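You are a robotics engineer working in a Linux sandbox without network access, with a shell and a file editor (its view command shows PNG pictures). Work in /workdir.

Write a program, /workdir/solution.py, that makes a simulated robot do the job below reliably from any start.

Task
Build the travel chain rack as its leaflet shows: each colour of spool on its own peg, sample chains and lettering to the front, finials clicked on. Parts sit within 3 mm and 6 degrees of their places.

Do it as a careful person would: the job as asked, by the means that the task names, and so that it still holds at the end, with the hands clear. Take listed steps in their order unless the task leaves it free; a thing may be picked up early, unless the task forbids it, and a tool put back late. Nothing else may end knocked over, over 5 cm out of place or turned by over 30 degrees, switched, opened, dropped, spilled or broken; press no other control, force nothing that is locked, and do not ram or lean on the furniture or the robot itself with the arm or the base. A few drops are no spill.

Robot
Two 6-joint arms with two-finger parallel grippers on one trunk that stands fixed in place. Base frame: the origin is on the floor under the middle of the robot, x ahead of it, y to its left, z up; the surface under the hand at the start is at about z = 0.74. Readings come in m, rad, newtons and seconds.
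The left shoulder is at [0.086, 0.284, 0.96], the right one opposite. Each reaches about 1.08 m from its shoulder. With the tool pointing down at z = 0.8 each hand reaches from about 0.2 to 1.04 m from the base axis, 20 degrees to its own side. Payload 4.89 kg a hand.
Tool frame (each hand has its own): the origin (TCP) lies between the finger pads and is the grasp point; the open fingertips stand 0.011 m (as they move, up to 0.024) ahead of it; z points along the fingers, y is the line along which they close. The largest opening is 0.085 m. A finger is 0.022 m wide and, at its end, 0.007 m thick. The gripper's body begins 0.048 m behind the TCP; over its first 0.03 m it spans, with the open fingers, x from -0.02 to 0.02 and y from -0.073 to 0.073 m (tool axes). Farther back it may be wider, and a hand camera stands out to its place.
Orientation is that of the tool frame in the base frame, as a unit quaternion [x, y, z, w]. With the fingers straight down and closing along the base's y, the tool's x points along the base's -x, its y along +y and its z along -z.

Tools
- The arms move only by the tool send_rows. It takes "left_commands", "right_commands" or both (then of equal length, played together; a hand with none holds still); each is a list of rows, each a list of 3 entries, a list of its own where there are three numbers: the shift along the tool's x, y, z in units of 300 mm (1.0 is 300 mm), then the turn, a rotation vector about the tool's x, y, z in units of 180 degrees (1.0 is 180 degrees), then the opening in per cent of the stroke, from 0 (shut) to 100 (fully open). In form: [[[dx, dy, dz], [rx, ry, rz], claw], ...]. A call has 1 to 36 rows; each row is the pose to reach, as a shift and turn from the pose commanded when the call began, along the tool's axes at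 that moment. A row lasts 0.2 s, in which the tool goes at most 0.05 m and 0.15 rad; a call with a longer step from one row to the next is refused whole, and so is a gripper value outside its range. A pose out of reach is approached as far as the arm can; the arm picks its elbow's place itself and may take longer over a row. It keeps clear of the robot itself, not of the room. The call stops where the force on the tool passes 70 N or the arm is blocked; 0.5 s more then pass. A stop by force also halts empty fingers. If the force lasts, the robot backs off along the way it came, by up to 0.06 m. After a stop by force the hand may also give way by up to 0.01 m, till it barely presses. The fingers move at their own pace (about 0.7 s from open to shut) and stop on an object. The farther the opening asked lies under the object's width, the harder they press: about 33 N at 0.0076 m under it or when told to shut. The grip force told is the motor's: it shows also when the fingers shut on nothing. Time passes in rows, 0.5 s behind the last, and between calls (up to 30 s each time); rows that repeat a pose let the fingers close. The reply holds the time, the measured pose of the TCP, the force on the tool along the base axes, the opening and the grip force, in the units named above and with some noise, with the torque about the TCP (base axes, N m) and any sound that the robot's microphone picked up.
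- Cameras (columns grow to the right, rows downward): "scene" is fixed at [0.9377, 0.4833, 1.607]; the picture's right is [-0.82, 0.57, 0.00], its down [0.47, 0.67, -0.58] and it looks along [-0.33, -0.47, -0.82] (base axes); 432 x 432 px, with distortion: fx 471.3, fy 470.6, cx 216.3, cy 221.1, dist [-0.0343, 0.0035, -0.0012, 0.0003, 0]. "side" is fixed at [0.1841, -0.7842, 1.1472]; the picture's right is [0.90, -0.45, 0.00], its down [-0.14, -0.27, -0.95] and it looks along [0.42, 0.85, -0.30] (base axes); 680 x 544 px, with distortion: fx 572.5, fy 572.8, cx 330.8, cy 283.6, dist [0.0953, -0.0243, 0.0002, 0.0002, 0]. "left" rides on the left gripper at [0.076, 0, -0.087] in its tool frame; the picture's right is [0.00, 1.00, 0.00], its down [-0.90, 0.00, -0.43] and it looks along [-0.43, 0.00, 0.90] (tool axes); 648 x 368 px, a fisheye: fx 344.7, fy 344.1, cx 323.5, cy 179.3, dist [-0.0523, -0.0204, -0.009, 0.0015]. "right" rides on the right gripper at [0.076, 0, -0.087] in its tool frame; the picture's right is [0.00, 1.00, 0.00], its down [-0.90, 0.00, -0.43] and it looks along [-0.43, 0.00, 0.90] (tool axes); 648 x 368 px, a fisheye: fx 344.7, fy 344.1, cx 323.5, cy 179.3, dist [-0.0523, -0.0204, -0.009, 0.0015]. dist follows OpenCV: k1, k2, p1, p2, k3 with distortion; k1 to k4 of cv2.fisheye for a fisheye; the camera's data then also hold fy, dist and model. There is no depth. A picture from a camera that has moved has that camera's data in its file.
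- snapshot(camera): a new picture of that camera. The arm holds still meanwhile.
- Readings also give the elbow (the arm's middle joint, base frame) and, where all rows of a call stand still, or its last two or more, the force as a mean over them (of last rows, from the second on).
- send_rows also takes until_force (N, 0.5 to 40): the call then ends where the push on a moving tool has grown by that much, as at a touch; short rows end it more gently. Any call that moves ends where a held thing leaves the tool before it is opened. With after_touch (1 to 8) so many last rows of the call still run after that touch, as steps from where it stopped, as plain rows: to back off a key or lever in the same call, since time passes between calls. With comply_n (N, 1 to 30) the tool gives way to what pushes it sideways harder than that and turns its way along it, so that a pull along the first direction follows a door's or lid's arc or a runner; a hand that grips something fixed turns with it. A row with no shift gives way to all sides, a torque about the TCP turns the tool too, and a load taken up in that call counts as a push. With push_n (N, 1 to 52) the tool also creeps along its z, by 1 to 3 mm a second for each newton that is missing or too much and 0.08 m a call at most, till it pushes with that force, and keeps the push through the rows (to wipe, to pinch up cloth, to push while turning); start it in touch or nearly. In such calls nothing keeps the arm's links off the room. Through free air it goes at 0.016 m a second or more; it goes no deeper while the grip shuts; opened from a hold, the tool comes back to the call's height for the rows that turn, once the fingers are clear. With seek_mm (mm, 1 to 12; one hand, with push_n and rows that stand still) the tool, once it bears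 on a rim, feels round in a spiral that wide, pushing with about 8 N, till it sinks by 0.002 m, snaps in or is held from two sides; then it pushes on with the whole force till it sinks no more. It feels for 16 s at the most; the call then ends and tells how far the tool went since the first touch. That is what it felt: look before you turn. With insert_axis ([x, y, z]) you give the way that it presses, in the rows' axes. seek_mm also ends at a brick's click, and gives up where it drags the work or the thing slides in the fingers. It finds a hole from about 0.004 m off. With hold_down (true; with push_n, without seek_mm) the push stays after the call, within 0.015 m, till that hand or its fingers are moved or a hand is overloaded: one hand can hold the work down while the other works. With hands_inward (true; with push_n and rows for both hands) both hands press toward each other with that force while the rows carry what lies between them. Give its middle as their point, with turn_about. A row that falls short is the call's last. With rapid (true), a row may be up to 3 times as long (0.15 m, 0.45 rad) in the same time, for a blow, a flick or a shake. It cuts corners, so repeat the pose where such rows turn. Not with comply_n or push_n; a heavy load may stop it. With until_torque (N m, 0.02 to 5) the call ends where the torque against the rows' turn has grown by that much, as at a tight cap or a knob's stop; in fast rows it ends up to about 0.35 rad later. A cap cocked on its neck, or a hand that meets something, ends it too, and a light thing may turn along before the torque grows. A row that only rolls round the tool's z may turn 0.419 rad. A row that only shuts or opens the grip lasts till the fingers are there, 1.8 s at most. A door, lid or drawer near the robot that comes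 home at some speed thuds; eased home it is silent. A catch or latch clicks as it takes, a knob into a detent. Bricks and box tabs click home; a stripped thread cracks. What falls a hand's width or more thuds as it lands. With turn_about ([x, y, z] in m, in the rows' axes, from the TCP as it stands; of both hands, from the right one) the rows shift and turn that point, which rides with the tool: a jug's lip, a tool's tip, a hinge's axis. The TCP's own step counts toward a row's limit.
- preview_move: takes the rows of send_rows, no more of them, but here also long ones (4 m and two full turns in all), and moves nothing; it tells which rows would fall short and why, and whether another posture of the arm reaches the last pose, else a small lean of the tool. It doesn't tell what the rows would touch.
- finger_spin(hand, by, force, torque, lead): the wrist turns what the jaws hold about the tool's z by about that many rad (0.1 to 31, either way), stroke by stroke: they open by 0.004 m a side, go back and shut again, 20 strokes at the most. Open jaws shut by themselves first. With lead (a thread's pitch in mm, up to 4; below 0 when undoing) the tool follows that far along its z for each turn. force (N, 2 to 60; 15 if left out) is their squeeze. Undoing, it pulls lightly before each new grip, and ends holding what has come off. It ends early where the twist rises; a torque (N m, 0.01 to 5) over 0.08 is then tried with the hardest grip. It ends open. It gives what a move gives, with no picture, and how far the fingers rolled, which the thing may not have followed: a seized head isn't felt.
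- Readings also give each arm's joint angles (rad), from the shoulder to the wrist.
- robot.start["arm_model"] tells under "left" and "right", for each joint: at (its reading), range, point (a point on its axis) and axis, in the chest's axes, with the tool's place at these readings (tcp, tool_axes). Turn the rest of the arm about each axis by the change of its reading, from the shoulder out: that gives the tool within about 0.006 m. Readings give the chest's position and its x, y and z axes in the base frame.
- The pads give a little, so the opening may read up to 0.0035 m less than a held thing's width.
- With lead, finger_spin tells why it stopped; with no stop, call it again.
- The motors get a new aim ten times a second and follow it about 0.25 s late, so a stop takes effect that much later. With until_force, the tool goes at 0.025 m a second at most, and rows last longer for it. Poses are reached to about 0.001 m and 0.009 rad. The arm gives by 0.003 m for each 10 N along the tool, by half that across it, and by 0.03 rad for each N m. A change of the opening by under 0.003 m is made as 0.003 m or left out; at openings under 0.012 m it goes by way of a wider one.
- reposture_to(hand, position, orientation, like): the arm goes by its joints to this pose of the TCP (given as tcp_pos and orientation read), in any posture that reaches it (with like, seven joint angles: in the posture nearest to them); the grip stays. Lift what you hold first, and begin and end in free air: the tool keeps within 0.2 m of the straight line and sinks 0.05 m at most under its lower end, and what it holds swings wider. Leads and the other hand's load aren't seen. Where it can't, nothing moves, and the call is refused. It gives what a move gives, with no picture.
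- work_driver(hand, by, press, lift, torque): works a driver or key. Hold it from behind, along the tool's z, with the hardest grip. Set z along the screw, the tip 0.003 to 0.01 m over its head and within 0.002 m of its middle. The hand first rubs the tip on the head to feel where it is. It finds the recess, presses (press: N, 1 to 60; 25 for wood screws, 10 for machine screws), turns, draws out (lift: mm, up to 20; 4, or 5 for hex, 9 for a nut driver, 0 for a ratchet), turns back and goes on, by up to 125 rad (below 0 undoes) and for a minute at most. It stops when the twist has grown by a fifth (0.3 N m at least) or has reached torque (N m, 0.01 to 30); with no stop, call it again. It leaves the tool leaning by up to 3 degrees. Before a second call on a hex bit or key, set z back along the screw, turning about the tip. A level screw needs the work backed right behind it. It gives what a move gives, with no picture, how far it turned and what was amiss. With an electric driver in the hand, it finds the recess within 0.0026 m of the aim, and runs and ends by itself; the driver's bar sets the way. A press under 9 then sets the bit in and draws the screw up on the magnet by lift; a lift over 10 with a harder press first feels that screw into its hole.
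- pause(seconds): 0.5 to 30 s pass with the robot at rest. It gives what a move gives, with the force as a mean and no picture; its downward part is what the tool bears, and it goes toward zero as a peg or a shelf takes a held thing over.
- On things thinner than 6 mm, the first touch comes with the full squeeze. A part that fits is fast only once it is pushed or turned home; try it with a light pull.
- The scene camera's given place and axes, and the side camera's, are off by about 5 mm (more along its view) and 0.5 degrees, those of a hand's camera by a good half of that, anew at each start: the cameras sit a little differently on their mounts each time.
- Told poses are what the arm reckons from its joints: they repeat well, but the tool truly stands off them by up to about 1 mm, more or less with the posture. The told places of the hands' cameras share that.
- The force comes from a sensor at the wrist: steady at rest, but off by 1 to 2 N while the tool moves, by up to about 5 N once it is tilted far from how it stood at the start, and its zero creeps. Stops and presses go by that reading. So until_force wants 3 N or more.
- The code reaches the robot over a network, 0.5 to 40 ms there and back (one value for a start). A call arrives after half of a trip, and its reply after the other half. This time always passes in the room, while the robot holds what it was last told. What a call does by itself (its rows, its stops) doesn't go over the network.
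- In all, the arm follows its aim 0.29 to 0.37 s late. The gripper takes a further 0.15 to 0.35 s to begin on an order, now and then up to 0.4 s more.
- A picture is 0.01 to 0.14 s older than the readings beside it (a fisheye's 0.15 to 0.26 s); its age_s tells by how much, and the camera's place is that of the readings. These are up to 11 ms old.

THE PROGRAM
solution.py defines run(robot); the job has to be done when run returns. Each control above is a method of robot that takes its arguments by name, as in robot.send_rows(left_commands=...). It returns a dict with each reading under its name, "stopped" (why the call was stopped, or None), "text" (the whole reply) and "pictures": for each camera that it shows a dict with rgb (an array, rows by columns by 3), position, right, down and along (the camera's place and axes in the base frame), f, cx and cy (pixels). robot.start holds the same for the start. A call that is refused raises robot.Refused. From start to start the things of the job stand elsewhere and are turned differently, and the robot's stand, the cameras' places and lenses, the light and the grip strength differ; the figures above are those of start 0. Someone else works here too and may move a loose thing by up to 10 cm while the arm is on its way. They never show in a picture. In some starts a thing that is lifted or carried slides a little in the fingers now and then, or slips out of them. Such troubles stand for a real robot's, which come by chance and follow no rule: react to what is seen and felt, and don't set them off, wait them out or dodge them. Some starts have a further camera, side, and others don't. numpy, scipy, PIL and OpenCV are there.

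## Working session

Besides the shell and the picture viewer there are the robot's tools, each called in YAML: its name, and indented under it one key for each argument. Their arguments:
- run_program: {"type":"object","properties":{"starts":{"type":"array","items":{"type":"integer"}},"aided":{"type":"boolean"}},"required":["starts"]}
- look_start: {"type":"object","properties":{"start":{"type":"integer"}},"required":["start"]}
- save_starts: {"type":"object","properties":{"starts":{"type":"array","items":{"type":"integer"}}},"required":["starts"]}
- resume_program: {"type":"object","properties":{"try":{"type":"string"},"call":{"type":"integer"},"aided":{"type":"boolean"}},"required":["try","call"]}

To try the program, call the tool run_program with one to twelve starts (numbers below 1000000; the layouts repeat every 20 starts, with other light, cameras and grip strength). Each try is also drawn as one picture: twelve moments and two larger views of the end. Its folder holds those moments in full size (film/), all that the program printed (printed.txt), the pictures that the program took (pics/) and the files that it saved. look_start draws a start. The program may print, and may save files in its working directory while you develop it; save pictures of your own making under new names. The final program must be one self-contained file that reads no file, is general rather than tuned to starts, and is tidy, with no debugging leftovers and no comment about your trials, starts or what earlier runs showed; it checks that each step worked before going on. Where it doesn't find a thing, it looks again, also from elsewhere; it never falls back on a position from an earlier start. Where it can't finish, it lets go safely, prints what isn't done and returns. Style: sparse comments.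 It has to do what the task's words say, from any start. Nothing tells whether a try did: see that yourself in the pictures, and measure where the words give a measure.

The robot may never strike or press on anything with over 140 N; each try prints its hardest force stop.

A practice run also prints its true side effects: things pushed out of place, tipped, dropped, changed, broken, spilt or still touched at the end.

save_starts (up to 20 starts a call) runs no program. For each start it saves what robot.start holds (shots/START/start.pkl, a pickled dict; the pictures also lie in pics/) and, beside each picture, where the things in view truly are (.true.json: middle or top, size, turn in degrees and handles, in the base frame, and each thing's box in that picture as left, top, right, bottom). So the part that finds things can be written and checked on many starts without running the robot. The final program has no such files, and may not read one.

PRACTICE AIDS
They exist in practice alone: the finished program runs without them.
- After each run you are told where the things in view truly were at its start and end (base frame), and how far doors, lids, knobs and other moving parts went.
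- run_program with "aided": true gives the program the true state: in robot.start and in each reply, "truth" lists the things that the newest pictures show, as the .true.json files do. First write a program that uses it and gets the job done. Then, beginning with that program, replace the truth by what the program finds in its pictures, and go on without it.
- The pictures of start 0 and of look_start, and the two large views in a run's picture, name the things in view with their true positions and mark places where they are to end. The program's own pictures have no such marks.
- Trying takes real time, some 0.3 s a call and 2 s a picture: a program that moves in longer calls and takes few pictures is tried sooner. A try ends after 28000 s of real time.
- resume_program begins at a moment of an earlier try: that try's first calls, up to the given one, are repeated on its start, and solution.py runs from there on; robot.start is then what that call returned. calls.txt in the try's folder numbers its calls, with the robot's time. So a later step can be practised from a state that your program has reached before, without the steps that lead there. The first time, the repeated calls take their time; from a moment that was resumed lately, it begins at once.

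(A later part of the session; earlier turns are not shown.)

```bash
cd /workdir && cat src/a_geom.py src/b_parts.py
```

```text
"""Builds the travel chain rack. Lengths are in mm, poses are 4 x 4 matrices in the base frame."""
import itertools
from collections import Counter, namedtuple
from contextlib import suppress
from functools import cached_property, lru_cache

import cv2
import numpy as np
from scipy import fft, ndimage
from scipy.optimize import linear_sum_assignment
from scipy.spatial import cKDTree
from scipy.spatial.transform import Rotation

TABLE = 740.0
UP = np.array([0.0, 0.0, 1.0])


class Trouble(Exception):
    pass


# ---------------------------------------------------------------- geometry

def frame(rotation=None, at=(0, 0, 0)):
    pose = np.eye(4)
    if rotation is not None:
        pose[:3, :3] = rotation
    pose[:3, 3] = at
    return pose


def shift(x=0.0, y=0.0, z=0.0):
    return frame(at=(x, y, z))


def turn(axis, degrees):
    return frame(Rotation.from_euler(axis, degrees, degrees=True).as_matrix())


def twist(step):
    return frame(cv2.Rodrigues(np.array(step[3:], float))[0], step[:3])


def untwist(pose):
    return np.r_[pose[:3, 3], Rotation.from_matrix(pose[:3, :3]).as_rotvec()]


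def inv(pose):
    return frame(pose[:3, :3].T, -pose[:3, :3].T @ pose[:3, 3])


def apply(pose, points):
    return np.asarray(points, float) @ pose[:3, :3].T + pose[:3, 3]


def norm(v):
    return np.linalg.norm(v, axis=-1)


def unit(v):
    return v / (norm(v)[..., None] + 1e-12)


def wrap(degrees):
    return (degrees + 180.0) % 360.0 - 180.0


def bearing(v):
    return np.degrees(np.arctan2(v[1], v[0]))


def tilt(pose):
    return np.degrees(np.arccos(np.clip(pose[2, 2], -1, 1)))


def apart(a, b):
    step = untwist(inv(a) @ b)
    return norm(step[:3]), np.degrees(norm(step[3:]))


def grid(*axes):
    return np.stack(np.meshgrid(*axes, indexing='ij'), -1).reshape(-1, len(axes))


def ring(count):
    angle = np.arange(count) * 2 * np.pi / count
    return np.stack([np.cos(angle), np.sin(angle), 0 * angle], -1)


class Solid:
    """Boxes (x0, x1, y0, y1, z0, z1), upright rods (x, y, radius, z0, z1, domed) and bores (x, y, radius, z).

    Blunt boxes have chamfers in place of edges."""

    def __init__(self, boxes=(), rods=(), bores=(), blunt=()):
        self.boxes = np.sort(np.array([*boxes, *blunt], float).reshape(-1, 3, 2), axis=2)
        self.sharp = self.boxes[:len(boxes)]
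        self.rods, self.bores = list(rods), list(bores)
        hulls = [(x - r, x + r, y - r, y + r, z0, z1) for x, y, r, z0, z1, _ in rods]
        self.hulls = np.concatenate([self.boxes, np.reshape(hulls, (-1, 3, 2))])
        self.low, self.high = self.hulls[..., 0].min(0), self.hulls[..., 1].max(0)
        self.middle, self.radius = (self.low + self.high) / 2, norm(self.high - self.low) / 2
        self.corners = grid(*zip(self.low, self.high))

    def distance(self, points):
        """Signed distance of the points from the solid."""
        best = np.full(points.shape[:-1], np.inf)
        for box in self.boxes:
            out = np.maximum(box[:, 0] - points, points - box[:, 1])
            best = np.minimum(best, norm(np.maximum(out, 0)) + np.minimum(out.max(-1), 0))
        for x, y, r, z0, z1, _ in self.rods:
            side = norm(points[..., :2] - (x, y)) - r
            end = np.maximum(z0 - points[..., 2], points[..., 2] - z1)
            outside = np.hypot(np.maximum(side, 0), np.maximum(end, 0))
            best = np.minimum(best, outside + np.minimum(np.maximum(side, end), 0))
        return best

    def hides(self, points, eye, grow=0.0):
        ray = eye - points
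        ray = np.where(np.abs(ray) < 1e-9, 1e-9, ray)

        def crosses(low, high):
            a, b = (low - grow - points) / ray, (high + grow - points) / ray
            return np.maximum(np.minimum(a, b).max(1), 0) < np.minimum(np.maximum(a, b).min(1), 1)

        hidden = np.zeros(len(points), bool)
        if not crosses(self.low, self.high).any():
            return hidden
        for box in self.boxes:
            hidden |= crosses(box[:, 0], box[:, 1])
        for x, y, r, z0, z1, domed in self.rods:
            off, flat = points[:, :2] - (x, y), (ray[:, :2] ** 2).sum(1)
            mid = -(off * ray[:, :2]).sum(1) / flat
            half = np.sqrt(np.maximum(mid ** 2 - ((off ** 2).sum(1) - (r + grow) ** 2) / flat, 0))
            top = z1 + grow if grow > 0 else z1 - r * domed
            a, b = (z0 - grow - points[:, 2]) / ray[:, 2], (top - points[:, 2]) / ray[:, 2]
            enter = np.maximum(np.maximum(mid - half, np.minimum(a, b)), 0)
            hidden |= enter < np.minimum(np.minimum(mid + half, np.maximum(a, b)), 1)
        return hidden

    @cached_property
    def skin(self):
        """Points all over the surface."""
        points = [grid(*[np.linspace(a, b, int((b - a) / 5) + 2) for a, b in box]) for box in self.boxes]
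        for x, y, r, z0, z1, _ in self.rods:
            points += [ring(int(r) + 4) * r + (x, y, z) for z in np.linspace(z0, z1, int((z1 - z0) / 5) + 2)]
            points += [ring(5) * r / 2 + (x, y, z) for z in (z0, z1)]
        points = np.concatenate(points)
        return points[self.distance(points) > -0.01]

    @cached_property
    def core(self):
        """A few points well inside."""
        points = grid(*[np.linspace(a + 2, b - 2, 9) for a, b in zip(self.low, self.high)])
        points = points[self.distance(points) < -1.9]
        return points[::len(points) // 70 + 1]

    def face_width(self, points, along, inward):
        steps = np.arange(0.25, 60, 0.5)
        walk = points[:, None] + steps[:, None] * along
        on = (self.distance(walk + 0.1 * inward) <= 0) & (self.distance(walk - 0.1 * inward) > 0)
        return np.cumprod(on, 1).sum(1)[:, None] * 0.5 * along

    @cached_property
    def edges(self):
        """Rows of point, tangent, way out and the spans of the two faces that meet there."""
        rows, axes = [], np.eye(3)
        for box, k, i, j in itertools.product(self.sharp, range(3), (0, 1), (0, 1)):
            a, b = (k + 1) % 3, (k + 2) % 3
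            count = int((box[k, 1] - box[k, 0]) ** 0.6) + 1
            points = np.zeros((count, 3))
            points[:, k] = np.linspace(*box[k], 2 * count + 3)[2:-1:2]
            points[:, a], points[:, b] = box[a, i], box[b, j]
            u, v = axes[a] * (1 - 2 * i), axes[b] * (1 - 2 * j)
            around = points[:, None] + 0.1 * np.array([u - v, v - u, -u - v])
            points = points[(self.distance(around) > 0).all(1)]
            if len(points):
                rows.append((points, axes[k], -u - v, self.face_width(points, u, v), self.face_width(points, v, u)))
        for x, y, r, z0, z1, domed in self.rods:
            out = ring(int(2 * r) + 6)
            for z, sign in ((z0, -1), (z1, 1))[:2 - domed]:
                if self.distance(np.array([x + r - 0.1, y, z + 0.1 * sign])) > 0:
                    rows.append((out * r + (x, y, z), np.cross(UP, out), out + sign * UP, -out * r, sign * (z0 - z1) * UP))
        for x, y, r, z in self.bores:
            out = ring(14)
            sign = np.sign(z - self.middle[2])
            rows.append((out * r + (x, y, z), np.cross(UP, out), sign * UP, -out * 2 * r, -out * 2 * r))
        return np.concatenate([np.stack(np.broadcast_arrays(*row), 1) for row in rows])

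    def outline(self, eye):
        """The edges and contours that show from the eye, as rows like those of edges."""
        rows = []
        for x, y, r, z0, z1, domed in self.rods:
            top = np.array([x, y, z1 - r * domed])
            flat = (eye - top) * (1, 1, 0)
            if norm(flat) > 2 * r and top[2] - z0 > 6:
                near = r / norm(flat)
                heights = np.linspace(z0 - top[2] + 2, -1, 6)[:, None] * UP
                for sign in (-1, 1):
                    out = unit(flat) * near + sign * np.sqrt(1 - near ** 2) * np.cross(UP, unit(flat))
                    rows.append((top + heights + r * out, UP, out, -out * 2 * r, -out * 2 * r))
            if domed:
                sight, near = unit(eye - top), r / norm(eye - top)
                side = unit(np.cross(sight, UP + 1e-6))
                out = ring(int(2 * r) + 8) @ np.array([side, np.cross(sight, side), sight])
                out = out * np.sqrt(1 - near ** 2) + sight * near
                out = out[out[:, 2] > 0]
                rows.append((top + r * out, unit(np.cross(sight, out)), out, -out * 2 * r, -out * 2 * r))
        rows = np.concatenate([self.edges] + [np.stack(np.broadcast_arrays(*row), 1) for row in rows])
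        return rows[~self.hides(rows[:, 0] + 0.02 * rows[:, 2], eye)]


def plate(half_x, half_y, z0, z1, x0, x1, gaps):
    """Boxes of a plate with slots from x0 to x1 at both its ends; gaps are their spans in y."""
    boxes = [(-x0, x0, -half_y, half_y, z0, z1)]
    for s in (-1, 1):
        boxes.append((s * x1, s * half_x, -half_y, half_y, z0, z1))
        boxes += [(s * x0, s * x1, a, b, z0, z1) for a, b in np.r_[-half_y, np.ravel(gaps), half_y].reshape(-1, 2)]
    return boxes


# ---------------------------------------------------------------- the kit and the hand
# In a part's frame x runs along the rack, y to its back and z up from the part's foot.

PEGS = (-60, -20, 20, 60)
SOLIDS = {
    'base': Solid([(-110, 110, -80, 80, 0, 7)] + plate(110, 80, 7, 21, 84.2, 95.8, [(-62.7, -37.3), (11.3, 60.7)])),
    'cheek': Solid([(-5, 5, y0, y1, 13, top) for y0, y1, top in (
        (-76, -69.2, 53), (-69.2, -53.2, 39), (-53.2, -10.2, 53), (-10.2, -4, 98), (-4, 12.4, 84), (12.4, 56, 98),
        (56, 76, 183))], [(0, 66, 3, 183, 205.6, 1)],
        blunt=[(-5, 5, *span) for span in ((-62, -38, 0, 13), (12, 60, 0, 13), (-39, -23, 53, 66), (27, 43, 98, 111))]),
    'shelf': Solid(plate(110, 17, 0, 10, 84.1, 95.9, [(-8.8, 8.8)]), [(x, 0, 3, 10, 36.3, 1) for x in PEGS]),
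    'bar': Solid([(-110, 110, -7, 7, 14, 52), (-83.5, 83.5, -7, 7, 0, 14),
                  (-110, -96.5, -7, 7, 0, 14), (96.5, 110, -7, 7, 0, 14)]),
    'rail': Solid([(-110, 110, -12, 12, 0, 5), (-110, -45.6, -12, 12, 5, 14), (45.6, 110, -12, 12, 5, 14),
                   (-45.6, 45.6, -12, -3.1, 5, 14), (-45.6, 45.6, 3.1, 12, 5, 14)],
                  bores=[(x, 0, 3.7, z) for x in (-90, 90) for z in (0, 14)]),
    'spool': Solid(rods=[(0, 0, 13.5, 0, 4.5, 0), (0, 0, 12.2, 4.5, 38.5, 0), (0, 0, 13.5, 38.5, 43, 0)],
                   bores=[(0, 0, 3.5, 0), (0, 0, 3.5, 43)]),
    'finial': Solid(rods=[(0, 0, 8, 0, 22, 1)]),
    'sign': Solid([(-45, 45, -2.5, 2.5, 0, 50)]),
    'stand': Solid([(-55, 55, -115, 80, 0, 19)]),
    'easel': Solid([(-210, 210, 0, 150, 0, 4)]),
    'leaflet': Solid([(-210, 210, 0, 3, 0, 297)]),
}
RIDERS = {
    'stand': [('cheek', shift(-30, 0, 6)), ('cheek', shift(30, 0, 6)), ('sign', shift(0, -103.1, 10))],
    'easel': [('leaflet', shift(z=5) @ turn('x', -30))],
}
MOUNT = shift(76.3, 0, -86.8) @ turn('y', -25.5) @ turn('z', 90)


class Part:
    def __init__(self, kind, pose=None, solid=None, colour=None):
        self.kind, self.pose, self.solid, self.colour = kind, pose, solid or SOLIDS[kind], colour
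        self.seat = self.carrier = self.merit = None
        self.origin, self.lost = pose, False
        self.front_known = kind not in ('base', 'bar', 'sign')

    @property
    def name(self):
        return f'{self.colour} {self.kind}' if self.colour else self.kind

    @property
    def middle(self):
        return apply(self.pose, self.solid.middle)

    @property
    def bounds(self):
        corners = apply(self.pose, self.solid.corners)
        return np.array([corners.min(0), corners.max(0)])

    def at(self, pose):
        return Part(self.kind, pose, self.solid, self.colour)

    def distance(self, points):
        return self.solid.distance(apply(inv(self.pose), points))


def tip_reach(width):
    """How far the fingertips stand ahead of the TCP at this opening."""
    return np.sqrt(57.5 ** 2 - (width / 2 - 5.7) ** 2) - 33.15


class Pads:
    """The silhouette of the finger pads, in the tool's frame."""
    HALF, CORNER = 11.0, 5.2

    def __init__(self, width):
        self.width = width

    def outline(self, eye):
        tip, half, r = tip_reach(self.width), self.HALF, self.CORNER
        x, y, z = np.eye(3)
        rows = []
        for s in (-1, 1):
            face = s * (self.width / 2 + 0.2)
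            corner = np.array([half - r, face, tip - r])
            out = unit(np.cross(eye - corner, y))
            rows += [(np.linspace((-half, face, tip - 32), (-half, face, tip - r), 14), z, -x, 9 * x, 9 * x),
                     (np.linspace((r - half, face, tip), (half - r, face, tip), 10), x, z, -9 * z, -9 * z),
                     (corner + r * out + s * np.linspace(1, 6, 10)[:, None] * y, y, out, -9 * out, -9 * out)]
        return np.concatenate([np.stack(np.broadcast_arrays(*row), 1) for row in rows])


@lru_cache(64)
def fingers(width):
    tip, half = tip_reach(width), width / 2
    boxes = [(-15, 15, -42, 42, -104, -48)]
    for s in (-1, 1):
        boxes += [(-11, 11, s * half, s * (half + 7), tip - 38, tip),
                  (-7, 7, s * half, s * (half + 13), tip - 38, tip - 6),
                  (-14, 14, s * half, s * (half + 16), tip - 44, tip - 37)]
        for a, b in ((0, 0.2), (0.2, 0.45), (0.45, 0.7), (0.7, 1)):
            outer = (half + 32) * (1 - b) + 74 * b
            inner = min(half, half * (1 - b) + 7 * b)
            deep = 15 if a == 0 else 20
            boxes.append((-deep, deep, s * inner, s * outer, tip - 42 - 50 * b - 12 * (b == 1), tip - 42 - 50 * a))
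    return Solid(boxes)


@lru_cache(64)
def hand_points(width):
    """Points all over the fingers, the gripper's body and its camera."""
    boxes = [(-57, -30, -18, 18, -122, -83), (58, 100, -15, 15, -118, -82), (30, 80, -9, 9, -150, -100)]
    points = Solid([*fingers(width).boxes.reshape(-1, 6), *boxes], [(0, 0, 39, -200, -102, 0)]).skin
    cells = np.where(points[:, 2:] > -45, points / 2.5, points / 7).round()
    order = np.argsort(-norm(points[:, :2]) - points[:, 2])
    return points[order][np.unique(cells[order], axis=0, return_index=True)[1]]
```

```bash
cd /workdir && cat src/c_see.py src/d_hunt.py
```

```text
# ---------------------------------------------------------------- pictures and model fitting

class View:
    """A picture from a hand's camera; it follows that hand's calibration."""

    def __init__(self, picture, arm):
        self.soft = cv2.GaussianBlur(np.array(picture['rgb'], np.float32), (0, 0), 0.6)
        self.focal = np.array([picture['f'], picture['fy']])
        self.centre = np.array([picture['cx'], picture['cy']])
        self.bend = np.array(picture['dist'], float)
        self.arm, self.width = arm, arm.width
        axes = Rotation.from_matrix(np.array([picture[k] for k in ('right', 'down', 'along')]).T).as_matrix()
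        self.tool = frame(axes @ MOUNT[:3, :3].T, arm.pose[:3, 3])

    @property
    def pose(self):
        return self.tool @ self.arm.mount

    @property
    def eye(self):
        return self.pose[:3, 3]

    @cached_property
    def shades(self):
        """Log red and log blue against green, and log brightness."""
        return np.log(self.soft + 8) @ np.array([[1, 0, 1 / 3], [-1, -1, 1 / 3], [0, 1, 1 / 3]], np.float32)

    @cached_property
    def hue(self):
        """The shades against those of the table."""
        hue = self.shades - self.arm.cast
        table = hue[(norm(hue[..., :2]) < 0.04) & (np.abs(hue[..., 2]) < 0.7), 2]
        return hue - np.float32([0, 0, np.percentile(table, 60) if len(table) > 3000 else 0])

    @cached_property
    def clear(self):
        """Where the picture shows neither its rim nor the fingers."""
        rows, columns = self.soft.shape[:2]
        inside = self.holds(np.dstack(np.meshgrid(np.arange(columns), np.arange(rows))), 6)
        return inside * self.beside([Part('fingers', self.tool, fingers(self.width))])

    def beside(self, parts):
        """Where the picture shows none of the parts."""
        mask = np.ones(self.soft.shape[:2], np.float32)
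        for part in parts:
            for box in part.solid.hulls:
                pixels = self.project(apply(part.pose, grid(*[np.linspace(*span, 4) for span in box])))
                cv2.fillConvexPoly(mask, cv2.convexHull(pixels.astype(np.int32)), 0)
        return cv2.erode(mask, np.ones((5, 5)))

    def project(self, points):
        q, k = apply(inv(self.pose), points), self.bend
        off = norm(q[..., :2]) + 1e-9
        angle = np.arctan2(off, q[..., 2])
        s = np.minimum(angle, 1.1) ** 2
        radius = angle * (1 + s * (k[0] + s * (k[1] + s * (k[2] + s * k[3]))))
        return self.centre + self.focal * q[..., :2] * (radius / off)[..., None]

    def holds(self, pixels, rim=4):
        inside = ((pixels > rim) & (pixels < np.array(self.soft.shape[1::-1]) - 1 - rim)).all(-1)
        return inside & (norm((pixels - self.centre) / self.focal) < 0.92)

    def shows(self, points, others=()):
        seen, eye = self.holds(self.project(points)), self.eye
        for other in [*others, Part('fingers', self.tool, fingers(self.width))]:
            if seen.any():
                back = inv(other.pose)
                seen[seen] = ~other.solid.hides(apply(back, points[seen]), apply(back, eye), 0.8)
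        return seen

    def sample(self, pixels, image):
        flat = pixels.reshape(len(pixels), -1, 2).astype(np.float32)
        values = cv2.remap(image, flat[..., 0], flat[..., 1], cv2.INTER_CUBIC, borderMode=cv2.BORDER_REPLICATE)
        return values.reshape(pixels.shape[:-1] + image.shape[2:])

    def hues(self, points, others):
        points = points[self.shows(points, others)]
        return self.sample(self.project(points), self.hue) if len(points) else np.zeros((0, 3))


class Trace:
    """A part's outline in one view, with the picture's edge strength across it."""
    STEP = 0.5

    def __init__(self, view, part, reach, others=()):
        self.view, pose = view, part.pose
        rows = part.solid.outline(apply(inv(pose), view.eye))
        points, ways = apply(pose, rows[:, 0]), rows[:, 1:] @ pose[:3, :3].T
        pixels = view.project(points)
        slope = (view.project(points[:, None] + 0.01 * np.eye(3)) - pixels[:, None]) / 0.01
        tangent = np.einsum('nk,nkp->np', ways[:, 0], slope)
        normal = unit(tangent)[:, ::-1] * (1, -1)
        pull = np.einsum('nkp,np->nk', slope, normal)
        keep = view.holds(pixels) if part.kind == 'pads' else view.shows(points, others)
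        keep &= norm(tangent) > 0.25 * norm(pull)
        for face, other in ((2, 3), (3, 2)):
            # the two borders of a face seen nearly edge-on blur into one
            wide = np.abs((ways[:, face] * pull).sum(1))
            keep &= (wide > 3) | ((ways[:, other] * (view.eye - points)).sum(1) > 0)
        self.points, self.pull, self.count = points[keep], pull[keep], keep.sum()
        self.pixels, self.normal, self.rows = pixels[keep], normal[keep], rows[keep]  #D
        if not self.count:
            return
        across = np.arange(-reach - 1, reach + 1.1, self.STEP)
        lines = pixels[keep, None] + across[:, None] * normal[keep, None]
        beside = unit(tangent[keep])[:, None, None] * np.array([-1.5, 0, 1.5])[:, None]
        colour = view.sample(lines[:, :, None] + beside, view.soft).mean(2)
        change = colour[:, 2:] - colour[:, :-2]
        grey = change.mean(-1, keepdims=True)
        level = ndimage.uniform_filter1d(colour[:, 1:-1].mean(-1), 41, axis=1, mode='nearest')
        self.strength = norm(grey + 2 * (change - grey)) / np.sqrt(level + 20)
        self.across = across[1:-1]

    def jacobian(self, pose):
        """Pixels across the outline for each small twist of what carries it, in that frame."""
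        pull = self.pull @ pose[:3, :3]
        return np.hstack([pull, np.cross(apply(inv(pose), self.points), pull)])

    def misses(self, spread):
        """How far off the likeliest edge lies at each point, and how clear it is."""
        s = self.strength
        peak = (s[:, 1:-1] >= s[:, :-2]) & (s[:, 1:-1] > s[:, 2:])
        merit = peak * s[:, 1:-1] / (1 + (self.across[1:-1] / spread) ** 2)
        n, k = np.arange(self.count), merit.argmax(1) + 1
        a, b, c = s[n, k - 1], s[n, k], s[n, k + 1]
        miss = self.across[k] + self.STEP * np.clip((c - a) / (2 * (2 * b - a - c) + 1e-9), -1, 1)
        return miss, peak.any(1) * b ** 4 / (b ** 4 + 0.7 ** 4)


def without(parts, *left_out):
    return [part for part in parts if part not in left_out]


def traces(parts, views, reach, others=()):
    found = [Trace(view, part, reach, without(parts, part) + list(others)) for view in views for part in parts]
    return [t for t in found if t.count]


def agreement(found, least=12):
    """The share of the outline that lies on clear edges."""
    hits = [clear * (np.abs(miss) < 1.1) for miss, clear in (t.misses(1.5) for t in found)]
    return sum(h.sum() for h in hits) / max(sum(map(len, hits)), least)


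def sweep(found, carrier, slack):
    """The twist within the slack that puts most of the outline on edges."""
    jacobian = np.concatenate([t.jacobian(carrier) for t in found])
    merit = np.concatenate([t.strength / (t.strength + 2) for t in found])
    keep = slice(None, None, len(merit) // 500 + 1)
    jacobian, merit = jacobian[keep], merit[keep]
    wide = slack * np.percentile(np.abs(jacobian), 80, axis=0)
    counts = (wide / 1.2).astype(int)
    while np.prod(2.0 * counts + 1) > 12000:
        counts[counts.argmax()] -= 1
    steps = grid(*[np.linspace(-s, s, 2 * n + 1) * (n > 0) for s, n in zip(slack, counts)])
    index = np.rint((steps @ jacobian.T - found[0].across[0]) / Trace.STEP).astype(int)
    total = merit[np.arange(len(merit)), np.clip(index, 0, merit.shape[1] - 1)].mean(1)
    return steps[np.argmax(total * (1 - 0.03 * ((steps / slack) ** 2).sum(1)))]


def fit(parts, views, carrier, slack, others=()):
    """The move that puts the parts, as one, onto their edges in the views, and the agreement there.

    The slack is how far they may be off, along (mm) and about (degrees) the carrier's axes."""
    slack = np.r_[slack[:3], np.radians(slack[3:])] + 1e-6
    others = without(others, *parts)
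    step = np.zeros(6)

    def traced(reach):
        here = carrier @ twist(step)
        return here, traces([part.at(here @ inv(carrier) @ part.pose) for part in parts], views, reach, others)

    here, found = traced(3)
    if found:
        views = [view for view in views if any(t.view is view for t in found)]
        reach = max(np.percentile(norm(t.jacobian(here) * slack), 90) for t in found)
        if reach > 2:
            step = sweep(traced(min(int(1.3 * reach) + 2, 45))[1], here, slack)
    for spread in (3, 2, 1.5):
        here, found = traced(4)
        if not found:
            return np.eye(4), 0.0
        jacobian = np.concatenate([t.jacobian(here) for t in found])
        miss, clear = np.concatenate([t.misses(spread) for t in found], axis=1)
        more = np.zeros(6)
        for _ in range(4):
            weight = clear / (1 + ((miss - jacobian @ more) * 2.5 / spread) ** 2)
            stiff = jacobian.T @ (jacobian * weight[:, None]) + np.diag(4 / slack ** 2)
            more = np.linalg.solve(stiff, jacobian.T @ (weight * miss) - 4 * step / slack ** 2)
        step = untwist(twist(step) @ twist(more))
    here, found = traced(3)
    return here @ inv(carrier), agreement(found)


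def pads_of(view):
    return Part('pads', view.tool, Pads(view.width))


def calibrate_roughly(arm, views):
    """Finds the camera's colour cast from the table, and its place on the hand from the finger pads."""
    shades = np.concatenate([view.shades[::4, ::4].reshape(-1, 3) for view in views])
    shades = shades[shades[:, 2] > 4.4]
    count, reds, blues = np.histogram2d(*shades[:, :2].T, 80, [(-0.4, 0.4)] * 2)
    red, blue = np.unravel_index(ndimage.gaussian_filter(count, 1).argmax(), count.shape)
    arm.cast = np.median(shades[norm(shades[:, :2] - (reds[red], blues[blue]) - 0.005) < 0.04], 0)
    for slack in ((9, 9, 14, 0, 0, 0), (2, 2, 4, 0, 0, 1.5)):
        steps = []
        for view in views:
            move, _ = fit([pads_of(view)], [view], frame(view.pose[:3, :3], view.tool[:3, 3]), slack)
            steps.append(untwist(inv(view.tool) @ inv(move) @ view.tool))
        arm.mount = twist(np.median(steps, 0)) @ arm.mount


def calibrate(arm, views, parts):
    """Refines the camera's place on the hand from the pads and from parts seen in many views."""
    parts = [part.at(part.pose) for part in parts]
    loose = np.r_[[3.0] * 3, [0.003] * 3, np.tile([5, 5, 0.01, 1e-5, 1e-5, 0.05], len(parts))]
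    for reach, spread in ((6, 4), (4, 2.5), (3, 1.5), (3, 1.5)):
        stiff, push = np.diag(loose ** -2), np.zeros(len(loose))
        push[:6] = -untwist(inv(MOUNT) @ arm.mount) / loose[:6] ** 2
        found = [(None, Trace(view, pads_of(view), reach)) for view in views]
        for k, part in enumerate(parts):
            if part.kind not in ('easel', 'leaflet'):
                found += [(k, t) for t in traces([part], views, reach, without(parts, part))]
        for k, t in found:
            miss, clear = t.misses(spread)
            weight = clear / (1 + (miss * 2.5 / spread) ** 2) * (100 if k is None else 1)
            jacobian = np.zeros((t.count, len(loose)))
            jacobian[:, :6] = -t.jacobian(t.view.pose)
            if k is not None:
                jacobian[:, 6 + 6 * k:12 + 6 * k] = t.jacobian(shift(*parts[k].middle))
            stiff += jacobian.T @ (jacobian * weight[:, None])
            push += jacobian.T @ (weight * miss)
        step = np.linalg.solve(stiff, push)
        arm.mount = arm.mount @ twist(step[:6])
        for k, part in enumerate(parts):
            carrier = shift(*part.middle)
            part.pose = carrier @ twist(step[6 + 6 * k:12 + 6 * k] * (1, 1, 0, 0, 0, 1)) @ inv(carrier) @ part.pose


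class Hunt:
    """Looks for a part that may lie any way, on or against other things."""
    CELL, BLURS = 4.0, (7, 5, 3.5, 2.5, 1.5)

    def __init__(self, part, views, known, clutter):
        self.part, self.views, self.known, self.clutter = part, views, known, clutter
        self.random = np.random.default_rng(0)
        self.body = part.solid.core
        if part.colour:
            self.body = np.concatenate([ring(12) * 11.5 + (0, 0, z) for z in (2, 41)])
        self.masks = [self.mask(view) for view in views]
        self.maps = [self.borders(view, mask) for view, mask in zip(views, self.masks)]

    def mask(self, view):
        """Where the view shows the part's colour and no known thing accounts for it."""
        mask = likeness(view.hue, self.part.colour or self.part.kind) * (1 - likeness(view.hue, 'table'))
        for kind in {other.kind for other in self.known}:
            covered = 1 - view.beside([other for other in self.known if other.kind == kind])
            mask *= 1 - 0.55 * covered * likeness(view.hue, kind)
        return mask

    def borders(self, view, mask):
        """At each blur: the slope of the mask, and the picture's edges beside it."""
        edges = edges_of(view.hue, mask, 0.04)
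        stack = np.dstack([*np.gradient(mask)[::-1], edges.real, edges.imag]) * view.clear[..., None]
        return [cv2.GaussianBlur(stack, (0, 0), blur) for blur in self.BLURS]

    def mass(self, points):
        """How far the views agree that the part fills these points."""
        total, seen = 0, 1e-6
        for view, mask in zip(self.views, self.masks):
            stack = np.dstack([np.log(0.1 + cv2.GaussianBlur(mask, (0, 0), 2)) * view.clear, view.clear])
            values = view.sample(view.project(points), stack).reshape(-1, 2)
            total, seen = total + values[:, 0], seen + np.abs(values[:, 1])
        mass, points = np.exp(np.minimum(total / seen, 0)) * np.clip(seen - 1.2, 0, 1), points.reshape(-1, 3)
        for other in self.known:
            near = ((points > other.bounds[0]) & (points < other.bounds[1])).all(1)
            mass[near] *= 1 - 0.7 * (other.distance(points[near]) < 0)
        mass *= np.clip(self.clutter.distance(points) / 60 + 0.4, 0.2, 1)
        return mass * (points[:, 2] > TABLE)

    def seeds(self, count):
        """Poses, in several places, that put as much of the part as may be where its colour shows."""
        solid = self.part.solid
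        low = np.r_[self.part.middle[:2] - 240, TABLE - self.CELL / 2]
        axes = [np.arange(a, a + span - 1, self.CELL) for a, span in zip(low, (480, 480, 240))]
        points = grid(*axes)
        mass = self.mass(points.reshape(len(axes[0]), -1, 3)).reshape([*map(len, axes)])
        odds = (mass ** 6 / (ndimage.uniform_filter(mass ** 4, 15) + 1e-4)).ravel()
        body, spans = self.body - solid.middle, np.ptp(solid.core, axis=0) + 4
        turns = Rotation.random(2500, self.random).as_matrix()
        middles = self.random.choice(points, len(turns), p=odds / odds.sum())
        middles -= np.einsum('nij,nj->ni', turns, self.random.choice(body, len(turns)))
        scores = np.zeros(len(turns))
        for size in np.geomspace(16, 2, 70):
            step = self.random.normal(size=(len(turns), 6)) * size * self.strides()
            tried = turns @ Rotation.from_rotvec(step[:, 3:]).as_matrix(), middles + step[:, :3]
            cells = (body @ tried[0].transpose(0, 2, 1) + tried[1][:, None] - low) / self.CELL
            sights = unit([view.eye for view in self.views] - tried[1][:, None]) @ tried[0]
            score = ndimage.map_coordinates(mass, cells.T, order=0).mean(0) * (np.abs(sights) / spans).mean((1, 2)) ** 0.4
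            better = score > scores
            turns[better], middles[better], scores[better] = tried[0][better], tried[1][better], score[better]
        seeds = []
        for k in np.argsort(-scores):
            seed = self.part.at(frame(turns[k], middles[k]) @ shift(*-solid.middle))
            near = [other for other in seeds if norm(other.middle - seed.middle) < solid.radius / 2 + 20]
            if len(seeds) < count and len(near) < 2 + solid.radius / 25:
                if all(other.distance(apply(seed.pose, self.body)).max() > 3 for other in near):
                    seeds.append(seed)
        return [seed.pose for seed in seeds]

    def strides(self):
        """Steps along and about the part's axes that move it about equally."""
        spans = (self.part.solid.high - self.part.solid.low) ** 2
        return 0.5 * np.r_[1, 1, 1, 3 / np.sqrt(spans.sum() - spans)]

    def refined(self, pose):
        """The pose drawn onto the borders of the part's colour, from coarse to fine."""
        solid = self.part.solid
        for level, blur in enumerate(self.BLURS):
            sights = []
            for view, maps in zip(self.views, self.maps):
                rows = solid.outline(apply(inv(pose), view.eye))
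                rows = rows[::len(rows) // 90 + 1]
                rows = rows[view.shows(apply(pose, rows[:, 0]), self.known)]
                if len(rows) and blur < solid.radius / 6:
                    along, out = view.project(apply(pose, rows[:, 0] + [rows[:, 1], rows[:, 2]])) - view.project(apply(pose, rows[:, 0]))
                    across = unit(along)[:, ::-1] * (1, -1)
                    doubled = (across @ (1j, 1)) ** 2
                    weights = np.c_[-2 * across * np.sign((across * out).sum(1))[:, None], doubled.real, doubled.imag]
                    sights.append((view, maps[level], rows[:, 0] - solid.middle, weights))
            centred, mean, spread = pose @ shift(*solid.middle), np.zeros(6), 1.5 * blur * self.strides()
            for _ in range(3 if sights else 0):
                steps = mean + spread * self.random.normal(size=(100, 6))
                turns = centred[:3, :3] @ Rotation.from_rotvec(steps[:, 3:]).as_matrix()
                score = np.zeros(len(steps))
                for view, image, points, weights in sights:
                    pixels = view.project(points @ turns.transpose(0, 2, 1) + apply(centred, steps[:, :3])[:, None])
                    score += (view.sample(pixels, image) * weights).sum((1, 2))
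                best = steps[np.argsort(-score)[:10]]
                mean, spread = best.mean(0), (best.std(0) + 0.3 * spread) / 1.2
            pose = centred @ twist(mean) @ shift(*-solid.middle)
        return pose

    def fitted(self, pose):
        part = self.part.at(pose)
        slack = np.r_[1, 1, 1, np.degrees(2 * self.strides()[3:])]
        move, share = fit([part], self.views, pose @ shift(*part.solid.middle), slack, self.known)
        part.pose = move @ pose
        possible = part.bounds[0, 2] > TABLE - 12 and not overlaps(part, self.known, 0.25)
        part.merit = possible * self.clutter.discount(part) * merit_of(part, share, self.views, self.known)
        if part.bounds[0, 2] > TABLE + 8 and clearance(apply(part.pose, part.solid.skin), self.known, 8) == 8:
            part.merit *= 0.75
        # turned over, a part hides edges that would tell against it
        part.merit += 0.03 * part.pose[2, 2] - 0.07
        part.share = share  #D
        return part

    def find(self):
        def best():
            return max(found, key=lambda part: part.merit).pose

        found = [self.fitted(pose) for pose in (self.part.pose, self.part.origin)]
        found += [self.fitted(self.refined(seed)) for seed in [self.part.origin, *self.seeds(24)]]
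        centre = shift(*(self.body.min(0) + self.body.max(0)) / 2)
        for axis in 'xyz':
            found.append(self.fitted(self.refined(best())))
            found.append(self.fitted(best() @ centre @ turn(axis, 180) @ inv(centre)))
        return sorted(found, key=lambda part: -part.merit)
```

```bash
cd /workdir && cat dev/lg.sh; cat dev/tr.py | head -30; ls runs | grep 015_; for s in 122 125 133 130 131; do echo "--- $s"; cat runs/015_start$s/printed.txt | head -30; done
```

```text
# lg.sh run from_view to_view [grep -v pattern]
awk -v a=$2 -v b=$3 '{n=substr($2,2)+0} n>=a&&n<=b' /workdir/runs/$1/log.txt | grep -vE "${4:-   move}" | sed -e 's/-\?0\.00/0/g' -e "s/{'until_force': \([0-9]*\)}/uf\1/" -e "s/{'stopped': 'stopped in //" -e 's/   move [0-9]*//' | cut -d' ' -f2- | cut -c1-${5:-170}
import pickle,sys
# tr.py run word [from to]: true poses as they change
L=pickle.load(open(f'/workdir/runs/{sys.argv[1]}/log.pkl','rb'));seen=set()
for i,l in enumerate(L):
    for t in l['truth'] or []:
        if isinstance(t,dict) and sys.argv[2] in t['name']:
            k=(*[round(x*1e3) for x in t['centre']],t['yaw'],t.get('tilt'))
            if k not in seen and (len(sys.argv)<4 or int(sys.argv[3])<=i<=int(sys.argv[4])): print(f'v{i}',k,end='; ')
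            seen.add(k)
print()
015_start120
015_start122
015_start125
015_start126
015_start130
015_start131
015_start133
015_start134
015_start135
015_start137
--- 122
DROP cheek; trying again
DROP purple spool; trying again
DROP bar; trying again
DROP finial; trying again
DROP finial; trying again
the finial does not go onto its seat; trying again
the finial is not to be seen; trying again
the finial is not to be seen; trying again
the finial is not to be seen; trying again
the finial is not to be seen; trying again
stopping: the finial takes too many tries
not done: finial
not done: sign
--- 125
DROP black spool; trying again
the yellow spool slipped out; trying again
DROP rail; trying again
DROP finial; trying again
the finial slipped out; trying again
the finial does not go onto its seat; trying again
the finial does not go onto its seat; trying again
the finial does not go onto its seat; trying again
the finial does not go onto its seat; trying again
stopping: the finial takes too many tries
not done: finial
not done: sign
--- 133
the bar does not go onto its seat; trying again
DROP bar; trying again
DROP finial; trying again
DROP finial; trying again
the finial slipped out; trying again
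the finial is not on its seat; trying again
there is no way to take and place the finial; trying again
there is no way to take and place the finial; trying again
there is no way to take and place the finial; trying again
there is no way to take and place the finial; trying again
there is no way to take and place the finial; trying again
there is no way to take and place the finial; trying again
stopping: the finial takes too many tries
not done: finial
not done: sign
--- 130
the black spool slipped out; trying again
DROP yellow spool; trying again
DROP rail; trying again
DROP sign; trying again
there is no way to take and place the sign; trying again
there is no way to take and place the sign; trying again
there is no way to take and place the sign; trying again
there is no way to take and place the sign; trying again
there is no way to take and place the sign; trying again
there is no way to take and place the sign; trying again
there is no way to take and place the sign; trying again
stopping: the sign takes too many tries
not done: sign
--- 131
DROP cheek; trying again
DROP finial; trying again
DROP sign; trying again
the finial is not on its seat; trying again
the fingers missed the sign; trying again
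there is no way to take and place the sign; trying again
there is no way to take and place the sign; trying again
there is no way to take and place the sign; trying again
there is no way to take and place the sign; trying again
there is no way to take and place the sign; trying again
there is no way to take and place the sign; trying again
there is no way to take and place the sign; trying again
stopping: the sign takes too many tries
not done: sign
```

```bash
cd /workdir && for s in 122 125; do echo "--- $s"; n=$(grep -n 'plan finial' runs/015_start$s/log.txt | head -1 | cut -d: -f1); tail -n +$n runs/015_start$s/log.txt | grep -v '   move' | grep -v 'inserted' | cut -d' ' -f2- | cut -c1-200 | head -50; done; cat dev/show2.py
```

```text
--- 122
v89 == plan finial to (90, 66, 205) cost 0.88 left [0.00 0.00 17.8] (c0.5 lean 0 open 38 drop 0 roll 6 str 513) (c0.0 lean 0 open 22 drop 0 roll -3 str 648)
v90 confirm finial 1 0.99 [0.62 0.51 -0.00 -0.00 -0.00 -0.00]
v90 == DROP finial 3 [5.8 -96.4 123.1]
v90 TROUBLE DROP finial
v94 confirm stand 1 0.98 [0.47 1.4 0.00 0.00 -0.00 -0.01]
v94 confirm sign 1 0.90 [-0.12 0.52 -0.00 -0.00 -0.00 0.06]
v94 confirm finial 1 1.00 [0.44 0.36 -0.00 0.00 -0.00 -0.00]
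v94 refind finial [(0.99, '[683.8 298.1 751.0]', 0), (0.59, '[602.0 472.4 751.0]', 0), (0.52, '[602.2 527.7 751.0]', 0)]
v94 == plan finial to (90, 66, 205) cost 1.05 left [0.00 0.00 17.8] (c0.7 lean 0 open 38 drop 0 roll -89 str 524) (c0.0 lean 0 open 22 drop 0 roll -3 str 648)
v95 confirm finial 1 1.00 [0.87 0.16 -0.00 0.00 -0.00 -0.00]
v96 in hand 0.95 [-0.58 -0.04 -0.01 0.01 0.00 -0.00] 0.95 [-0.63 -0.04 -0.04 0.01 0.42 -0.00] 16.60
v96 confirm base 16 0.91 [-1.2 -0.98 -0.00 -0.00 0.00 0.13]
v96 confirm cheek 1 0.93 [-0.00 0.57 0.00 -0.00 0.00 0.01]
v97 in hand 0.95 [-0.02 0.01 -0.01 0.00 0.00 -0.00] 1.00 [0.23 0.01 -0.51 0.00 0.49 -0.00] 16.60
v97 confirm base 16 0.91 [0.28 -0.08 0.00 -0.00 0.00 -0.07]
v97 confirm cheek 1 0.94 [-0.04 0.22 0.00 -0.00 -0.00 0.01]
v98 confirm finial 1 0.90 [-0.34 -0.48 -0.00 0.00 0.00 0.00]
v98 pressed 22 [0.02 -0.32 -0.47] [0.60 -0.30 2.5] ['snap']
v98 == plan finial to (-90, 66, 205) cost 0.42 left [0.00 0.00 17.8] (c0.0 lean 0 open 38 drop 0 roll -57 str 635) (c0.0 lean 0 open 22 drop 0 roll -2 str 708)
v99 confirm finial 1 0.99 [0.12 0.33 0.00 -0.00 -0.00 0.00]
v99 == DROP finial 4 [-45.2 -124.9 159.4]
v99 TROUBLE DROP finial
v103 confirm stand 1 0.85 [3.5 -1.1 0.00 0.00 -0.00 -2.3]
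v103 confirm sign 1 0.43 [0.27 4.0 -0.00 -0.00 0.00 2.7]
v103 refind sign [(0.38, '[975.0 497.0 765.0]', 0), (0.34, '[938.5 465.7 765.0]', 0), (0.31, '[595.0 420.4 742.5]', 90)]
v103 hunted [(0.92, '[682.8 231.2 775.6]', 5), (0.92, '[682.9 231.2 775.7]', 5), (0.92, '[682.9 231.0 775.7]', 5), (0.92, '[682.9 231.2 775.6]', 5)]
v103 front sign 0.20
v103 refind finial [(0.68, '[883.2 502.7 748.0]', 90), (0.45, '[843.0 390.4 748.0]', 90), (0.38, '[613.6 470.1 751.0]', 0)]
v103 hunted [(0.51, '[883.2 502.7 748.0]', 90), (0.82, '[806.1 262.9 767.1]', 76), (0.82, '[806.1 262.9 767.2]', 78), (0.81, '[806.2 262.9 767.0]', 78)]
v103 == plan finial to (-90, 66, 205) cost 4.96 left [8.3 0.00 17.8] (c1.5 lean 32 open 38 drop 0 roll -48 str 557) (c0.7 lean 45 open 22 drop 0 roll -55 str 734)
v104 confirm finial 1 0.78 [0.12 -0.01 -0.50 -1.1 0.17 -0.27]
v105 in hand 0.63 [-0.19 -0.02 -0.00 0.00 0.00 0.00] 1.00 [2.5 -0.02 -4.3 -0.00 -3.9 -0.01] 16.60
v105 confirm base 17 0.88 [0.36 0.98 0.00 -0.00 0.00 -0.12]
v105 confirm cheek 1 0.00 [0.00 0.00 0.00 0.00 0.00 0.00]
v106 in hand 0.99 [-0.02 -0.02 -0.02 -0.00 -0.00 -0.01] 0.99 [0.33 -0.02 -0.51 -0.00 -0.81 -0.01] 16.60
v106 confirm base 17 0.90 [-0.16 -0.49 -0.00 -0.00 0.00 -0.52]
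v106 confirm cheek 1 0.00 [0.00 0.00 0.00 0.00 0.00 0.00]
v106 TROUBLE the finial does not go onto its seat
v107 in hand 1.00 [-0.04 -0.00 -0.01 -0.00 0.00 -0.01] 1.00 [0.02 -0.00 -0.06 -0.00 -0.47 -0.01] 16.60
v111 refind finial []
v111 hunted [(0.34, '[703.0 39.7 769.6]', 82), (0.33, '[703.0 39.9 769.5]', 80), (0.31, '[703.4 40.6 769.2]', 86), (0.29, '[698.3 -28.1 768.8]', 79)]
v115 refind finial []
v115 hunted [(0.35, '[707.8 53.8 768.5]', 82), (0.34, '[706.9 55.1 769.8]', 94), (0.33, '[708.1 53.8 768.7]', 82), (0.31, '[706.4 55.0 770.2]', 97)]
v128 refind finial [(0.55, '[604.3 528.3 748.0]', 90), (0.55, '[764.9 511.1 748.0]', 90), (0.53, '[604.9 475.2 748.0]', 90)]
v128 hunted [(0.42, '[604.3 528.3 748.0]', 90), (0.46, '[696.0 79.8 778.2]', 69), (0.43, '[696.1 80.0 777.8]', 69), (0.35, '[696.1 80.1 778.1]', 110)]
v132 confirm stand 1 0.92 [0.26 -0.42 0.00 0.00 -0.00 -0.32]
v132 confirm sign 1 0.91 [0.21 0.44 0.04 -0.00 -0.02 0.21]
v132 refind finial []
v132 hunted [(0.27, '[676.1 46.1 848.1]', 82), (0.24, '[676.0 46.1 848.2]', 82), (0.23, '[641.9 4.5 833.7]', 62), (0.23, '[638.7 6.2 840.0]', 52)]
v132 TROUBLE the finial is not to be seen
--- 125
v89 == plan finial to (90, 66, 205) cost 2.33 left [0.00 0.00 17.8] (c0.6 lean 20 open 24 drop 0 roll -92 str 605) (c0.3 lean 20 open 22 drop 0 roll -6 str 738)
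v90 confirm finial 1 0.99 [0.25 0.22 0.00 -0.00 -0.00 0.00]
v91 in hand 1.00 [0.05 0.02 0.02 -0.01 0.00 0.01] 0.95 [-0.45 0.02 0.94 -0.01 -0.55 0.01] 16.80
v91 confirm base 16 0.95 [-0.59 0.14 0.00 0.00 -0.00 0.14]
v91 confirm cheek 1 0.81 [-0.12 0.29 0.00 0.00 0.00 -0.00]
v92 in hand 0.99 [0.10 -0.02 0.02 -0.00 -0.00 0.00] 0.94 [-0.28 -0.01 0.73 -0.00 -0.66 0.00] 16.80
v92 confirm base 16 0.92 [-0.09 -0.01 0.00 -0.00 -0.00 -0.13]
v92 confirm cheek 1 0.87 [-0.03 -0.00 0.00 0.00 0.00 -0.02]
v93 confirm finial 1 0.92 [0.08 0.94 -0.00 -0.00 -0.00 0.00]
v93 pressed 22 [-0.70 1.5 -1.7] [-1.5 0.20 20.0] ['snap']
v93 == plan finial to (-90, 66, 205) cost 0.86 left [0.00 0.00 17.8] (c0.5 lean 0 open 38 drop 0 roll 94 str 458) (c0.0 lean 0 open 22 drop 0 roll 4 str 717)
v94 confirm finial 1 1.00 [0.35 -0.20 -0.00 0.00 -0.00 0.00]
v94 == DROP finial 3 [56.0 -79.1 103.2]
v94 TROUBLE DROP finial
v98 confirm stand 1 0.97 [0.20 0.32 0.00 0.00 0.00 0.08]
v98 confirm sign 1 0.94 [0.23 0.44 -0.00 -0.00 -0.00 -0.12]
v98 refind finial [(0.51, '[837.1 481.7 748.0]', 90), (0.5, '[558.9 528.9 748.0]', 90), (0.46, '[720.4 501.0 748.0]', 90)]
v98 hunted [(0.38, '[837.1 481.7 748.0]', 90), (0.85, '[758.1 256.3 767.7]', 82), (0.85, '[758.1 256.3 767.9]', 83), (0.85, '[758.3 256.3 767.4]', 83)]
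v98 == plan finial to (-90, 66, 205) cost 4.35 right [8.3 0.00 17.8] (c0.9 lean 37 open 38 drop 0 roll 31 str 748) (c0.8 lean 45 open 22 drop 0 roll 94 str 744)
v99 confirm finial 1 0.78 [-0.30 0.67 1.8 0.73 0.06 0.10]
v99 TROUBLE the finial slipped out
v103 confirm stand 1 1.00 [0.14 -0.60 0.00 0.00 0.00 -0.06]
v103 confirm sign 1 0.96 [0.05 -0.54 -0.00 0.00 0.00 -0.19]
v103 refind finial [(0.48, '[830.2 504.4 748.0]', 90), (0.41, '[553.2 477.4 748.0]', 90), (0.38, '[560.3 473.0 748.0]', 90)]
v103 hunted [(0.36, '[830.2 504.4 748.0]', 90), (0.74, '[720.9 201.6 765.5]', 66), (0.72, '[720.9 201.6 765.2]', 66), (0.69, '[720.9 201.5 765.1]', 66)]
v103 == plan finial to None cost 2.31 left [0.00 6.9 24.8] (c0.7 lean 10 open 38 drop 0 roll 4 str 571) (c0.0 lean 20 open 22 drop 0 roll 0 str 619)
v104 confirm finial 1 0.68 [0.45 -0.08 0.35 0.20 -1.2 -0.53]
v105 in hand 0.50 [-0.00 0.03 0.00 -0.00 -0.00 0.02] 0.62 [-5.3 0.04 7.7 -0.01 -0.42 0.01] 14.80
v105 == plan finial to (-90, 66, 205) cost 3.39 left [-8.3 0.00 17.8] (c0.0 lean 45 open 38 drop 0 roll 0 str 727) (c0.7 lean 45 open 22 drop 0 roll 4 str 520)
v106 confirm finial 1 0.73 [0.00 1.2 -3.3 -3.4 -0.00 -0.00]
v107 in hand 0.49 [0.60 -0.01 0.02 0.00 -0.00 0.00] 0.71 [2.2 -0.00 -3.2 0.00 -1.1 0.00] 14.80
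v107 confirm base 17 0.84 [1.4 0.68 -0.00 0.00 -0.00 0.01]
v107 confirm cheek 1 0.76 [-0.68 0.29 0.00 -0.00 -0.00 0.14]
v108 in hand 0.34 [0.08 -0.00 -0.00 0.00 -0.00 0.00] 0.38 [0.17 -0.01 5.2 -0.00 1.0 0.00] 14.80
v108 confirm base 17 0.84 [0.20 0.13 -0.00 0.00 -0.00 -0.08]
v108 confirm cheek 1 0.89 [-0.16 0.20 0.00 -0.00 -0.00 0.01]
v108 TROUBLE the finial does not go onto its seat
v109 in hand 0.30 [0.15 0.01 0.01 -0.00 0.00 -0.00] 0.30 [2.3 -0.01 -5.1 0.00 -1.3 -0.00] 14.80
v113 refind finial [(0.53, '[523.6 -2.7 751.0]', 0)]
v113 hunted [(0.53, '[523.6 -2.7 751.0]', 0), (0.91, '[523.5 -2.5 756.5]', 3), (0.88, '[523.5 -2.5 756.4]', 3), (0.87, '[523.5 -2.5 756.4]', 4)]
v113 == plan finial to (-90, 66, 205) cost 0.39 left [0.00 0.00 17.8] (c0.0 lean 3 open 38 drop 0 roll -6 str 504) (c0.0 lean 0 open 22 drop 0 roll 4 str 719)
v114 confirm finial 1 0.95 [0.19 0.20 -0.01 -0.00 -0.00 -0.00]
v115 in hand 0.93 [0.37 -0.02 0.01 0.01 -0.00 0.00] 0.93 [0.27 -0.03 0.21 0.01 -0.27 0.00] 15.20
v115 confirm base 17 0.90 [-0.68 -0.49 0.00 0.00 -0.00 0.25]
v115 confirm cheek 1 0.87 [-0.28 -0.16 0.00 -0.00 -0.00 0.02]
v116 in hand 0.92 [0.16 -0.02 0.00 0.01 0.00 -0.00] 0.86 [0.40 -0.02 -0.32 0.00 -0.10 -0.00] 14.80
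v116 confirm base 17 0.89 [-0.14 0.14 0.00 0.00 0.00 -0.03]
v116 confirm cheek 1 0.90 [-0.05 -0.07 0.00 -0.00 -0.00 -0.06]
v116 TROUBLE the finial does not go onto its seat
v117 in hand 1.00 [-0.34 0.02 0.01 -0.00 -0.00 0.00] 1.00 [-0.80 0.00 0.88 0.00 -0.89 -0.00] 14.80
from env import *
# cols scale run:idx,idx ...
ims=[];sc=float(sys.argv[2])
for a in sys.argv[3:]:
    d,ii=a.split(':');V=run_views(d)
    for i in map(int,ii.split(',')):
        v=V[i];im=draw(v,v.parts if sc>0 else [],abs(sc),v.parts);cv2.putText(im,f'{d[9:]} {i}',(5,15),0,.5,(0,255,255),1);ims.append(im)
cv2.imwrite('/workdir/v/a.png',mont(ims,int(sys.argv[1])))
```

```bash
cd /workdir && export OMP_NUM_THREADS=1; sh dev/lg.sh 015_start122 104 107 'XXXX' 150 | grep -E 'inserted|plan' | head -30; python dev/show2.py 2 -1.2 015_start122:104,105,106,107 015_start125:104,107,114,116
```

```text
v106 inserted [0 0 0] 6.10 [0.38 -0.66 6.1] [-1.0 -0.24 3.4]
v106 inserted [-1.2 0 0] 6.00 [0.74 -0.35 6.0] [-0.36 -0.06 4.1]
v106 inserted [1.2 0 0] 5.90 [-0.60 -0.46 5.9] [-1.3 -0.23 3.7]
v106 inserted [-2.4 0 0] 5.80 [1.1 0.11 5.8] [-0.67 -0.75 3.2]
v106 inserted [2.4 0 0] 5.90 [-0.40 0.97 5.9] [-1.5 0.20 3.7]
v106 inserted [0 -1.2 0] 6.10 [-0.34 0.28 6.1] [-0.87 1.2 3.2]
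v106 inserted [0 1.2 0] 6.00 [0.13 -0.86 6.0] [-0.93 -0.32 3.4]
v106 inserted [-1.2 -1.2 0] 5.90 [0.44 0.44 5.9] [-0.98 0.18 3.0]
v106 inserted [-1.2 1.2 0] 5.90 [0.13 -0.89 5.9] [-0.60 -0.97 3.5]
v106 inserted [1.2 -1.2 0] 6.20 [-0.82 0.68 6.2] [-1.7 0.70 3.8]
v106 inserted [1.2 1.2 0] 5.80 [0.50 -0.50 5.8] [-1.3 -0.23 3.5]
v106 inserted [-2.4 -1.2 0] 12.60 [0.14 0.14 12.6] [-0.99 0.04 1.7]
v106 inserted [-2.4 1.2 0] 13.00 [-0.26 0.23 13.0] [-1.3 0.05 1.9]
v106 inserted [2.4 -1.2 0] 13.50 [0.08 -0.11 13.5] [-1.7 0.56 1.9]
v106 inserted [2.4 1.2 0] 13.60 [-0.24 0.33 13.6] [-1.4 -0.23 1.8]
v106 inserted [-3.6 0 0] 12.80 [0.18 -0.09 12.8] [-0.77 0.10 1.6]
v106 inserted [3.6 0 0] 13.40 [0.33 -0.24 13.4] [-0.85 -0.11 1.8]
v106 inserted [-3.6 -1.2 0] 12.90 [-0.08 -0.09 12.9] [-0.72 -0.26 1.5]
v106 inserted [-3.6 1.2 0] 13.00 [-0.13 -0.08 13.0] [-1.1 0.18 1.8]
v106 inserted [3.6 -1.2 0] 13.30 [0.15 -0.02 13.3] [-0.92 -0.04 1.7]
```

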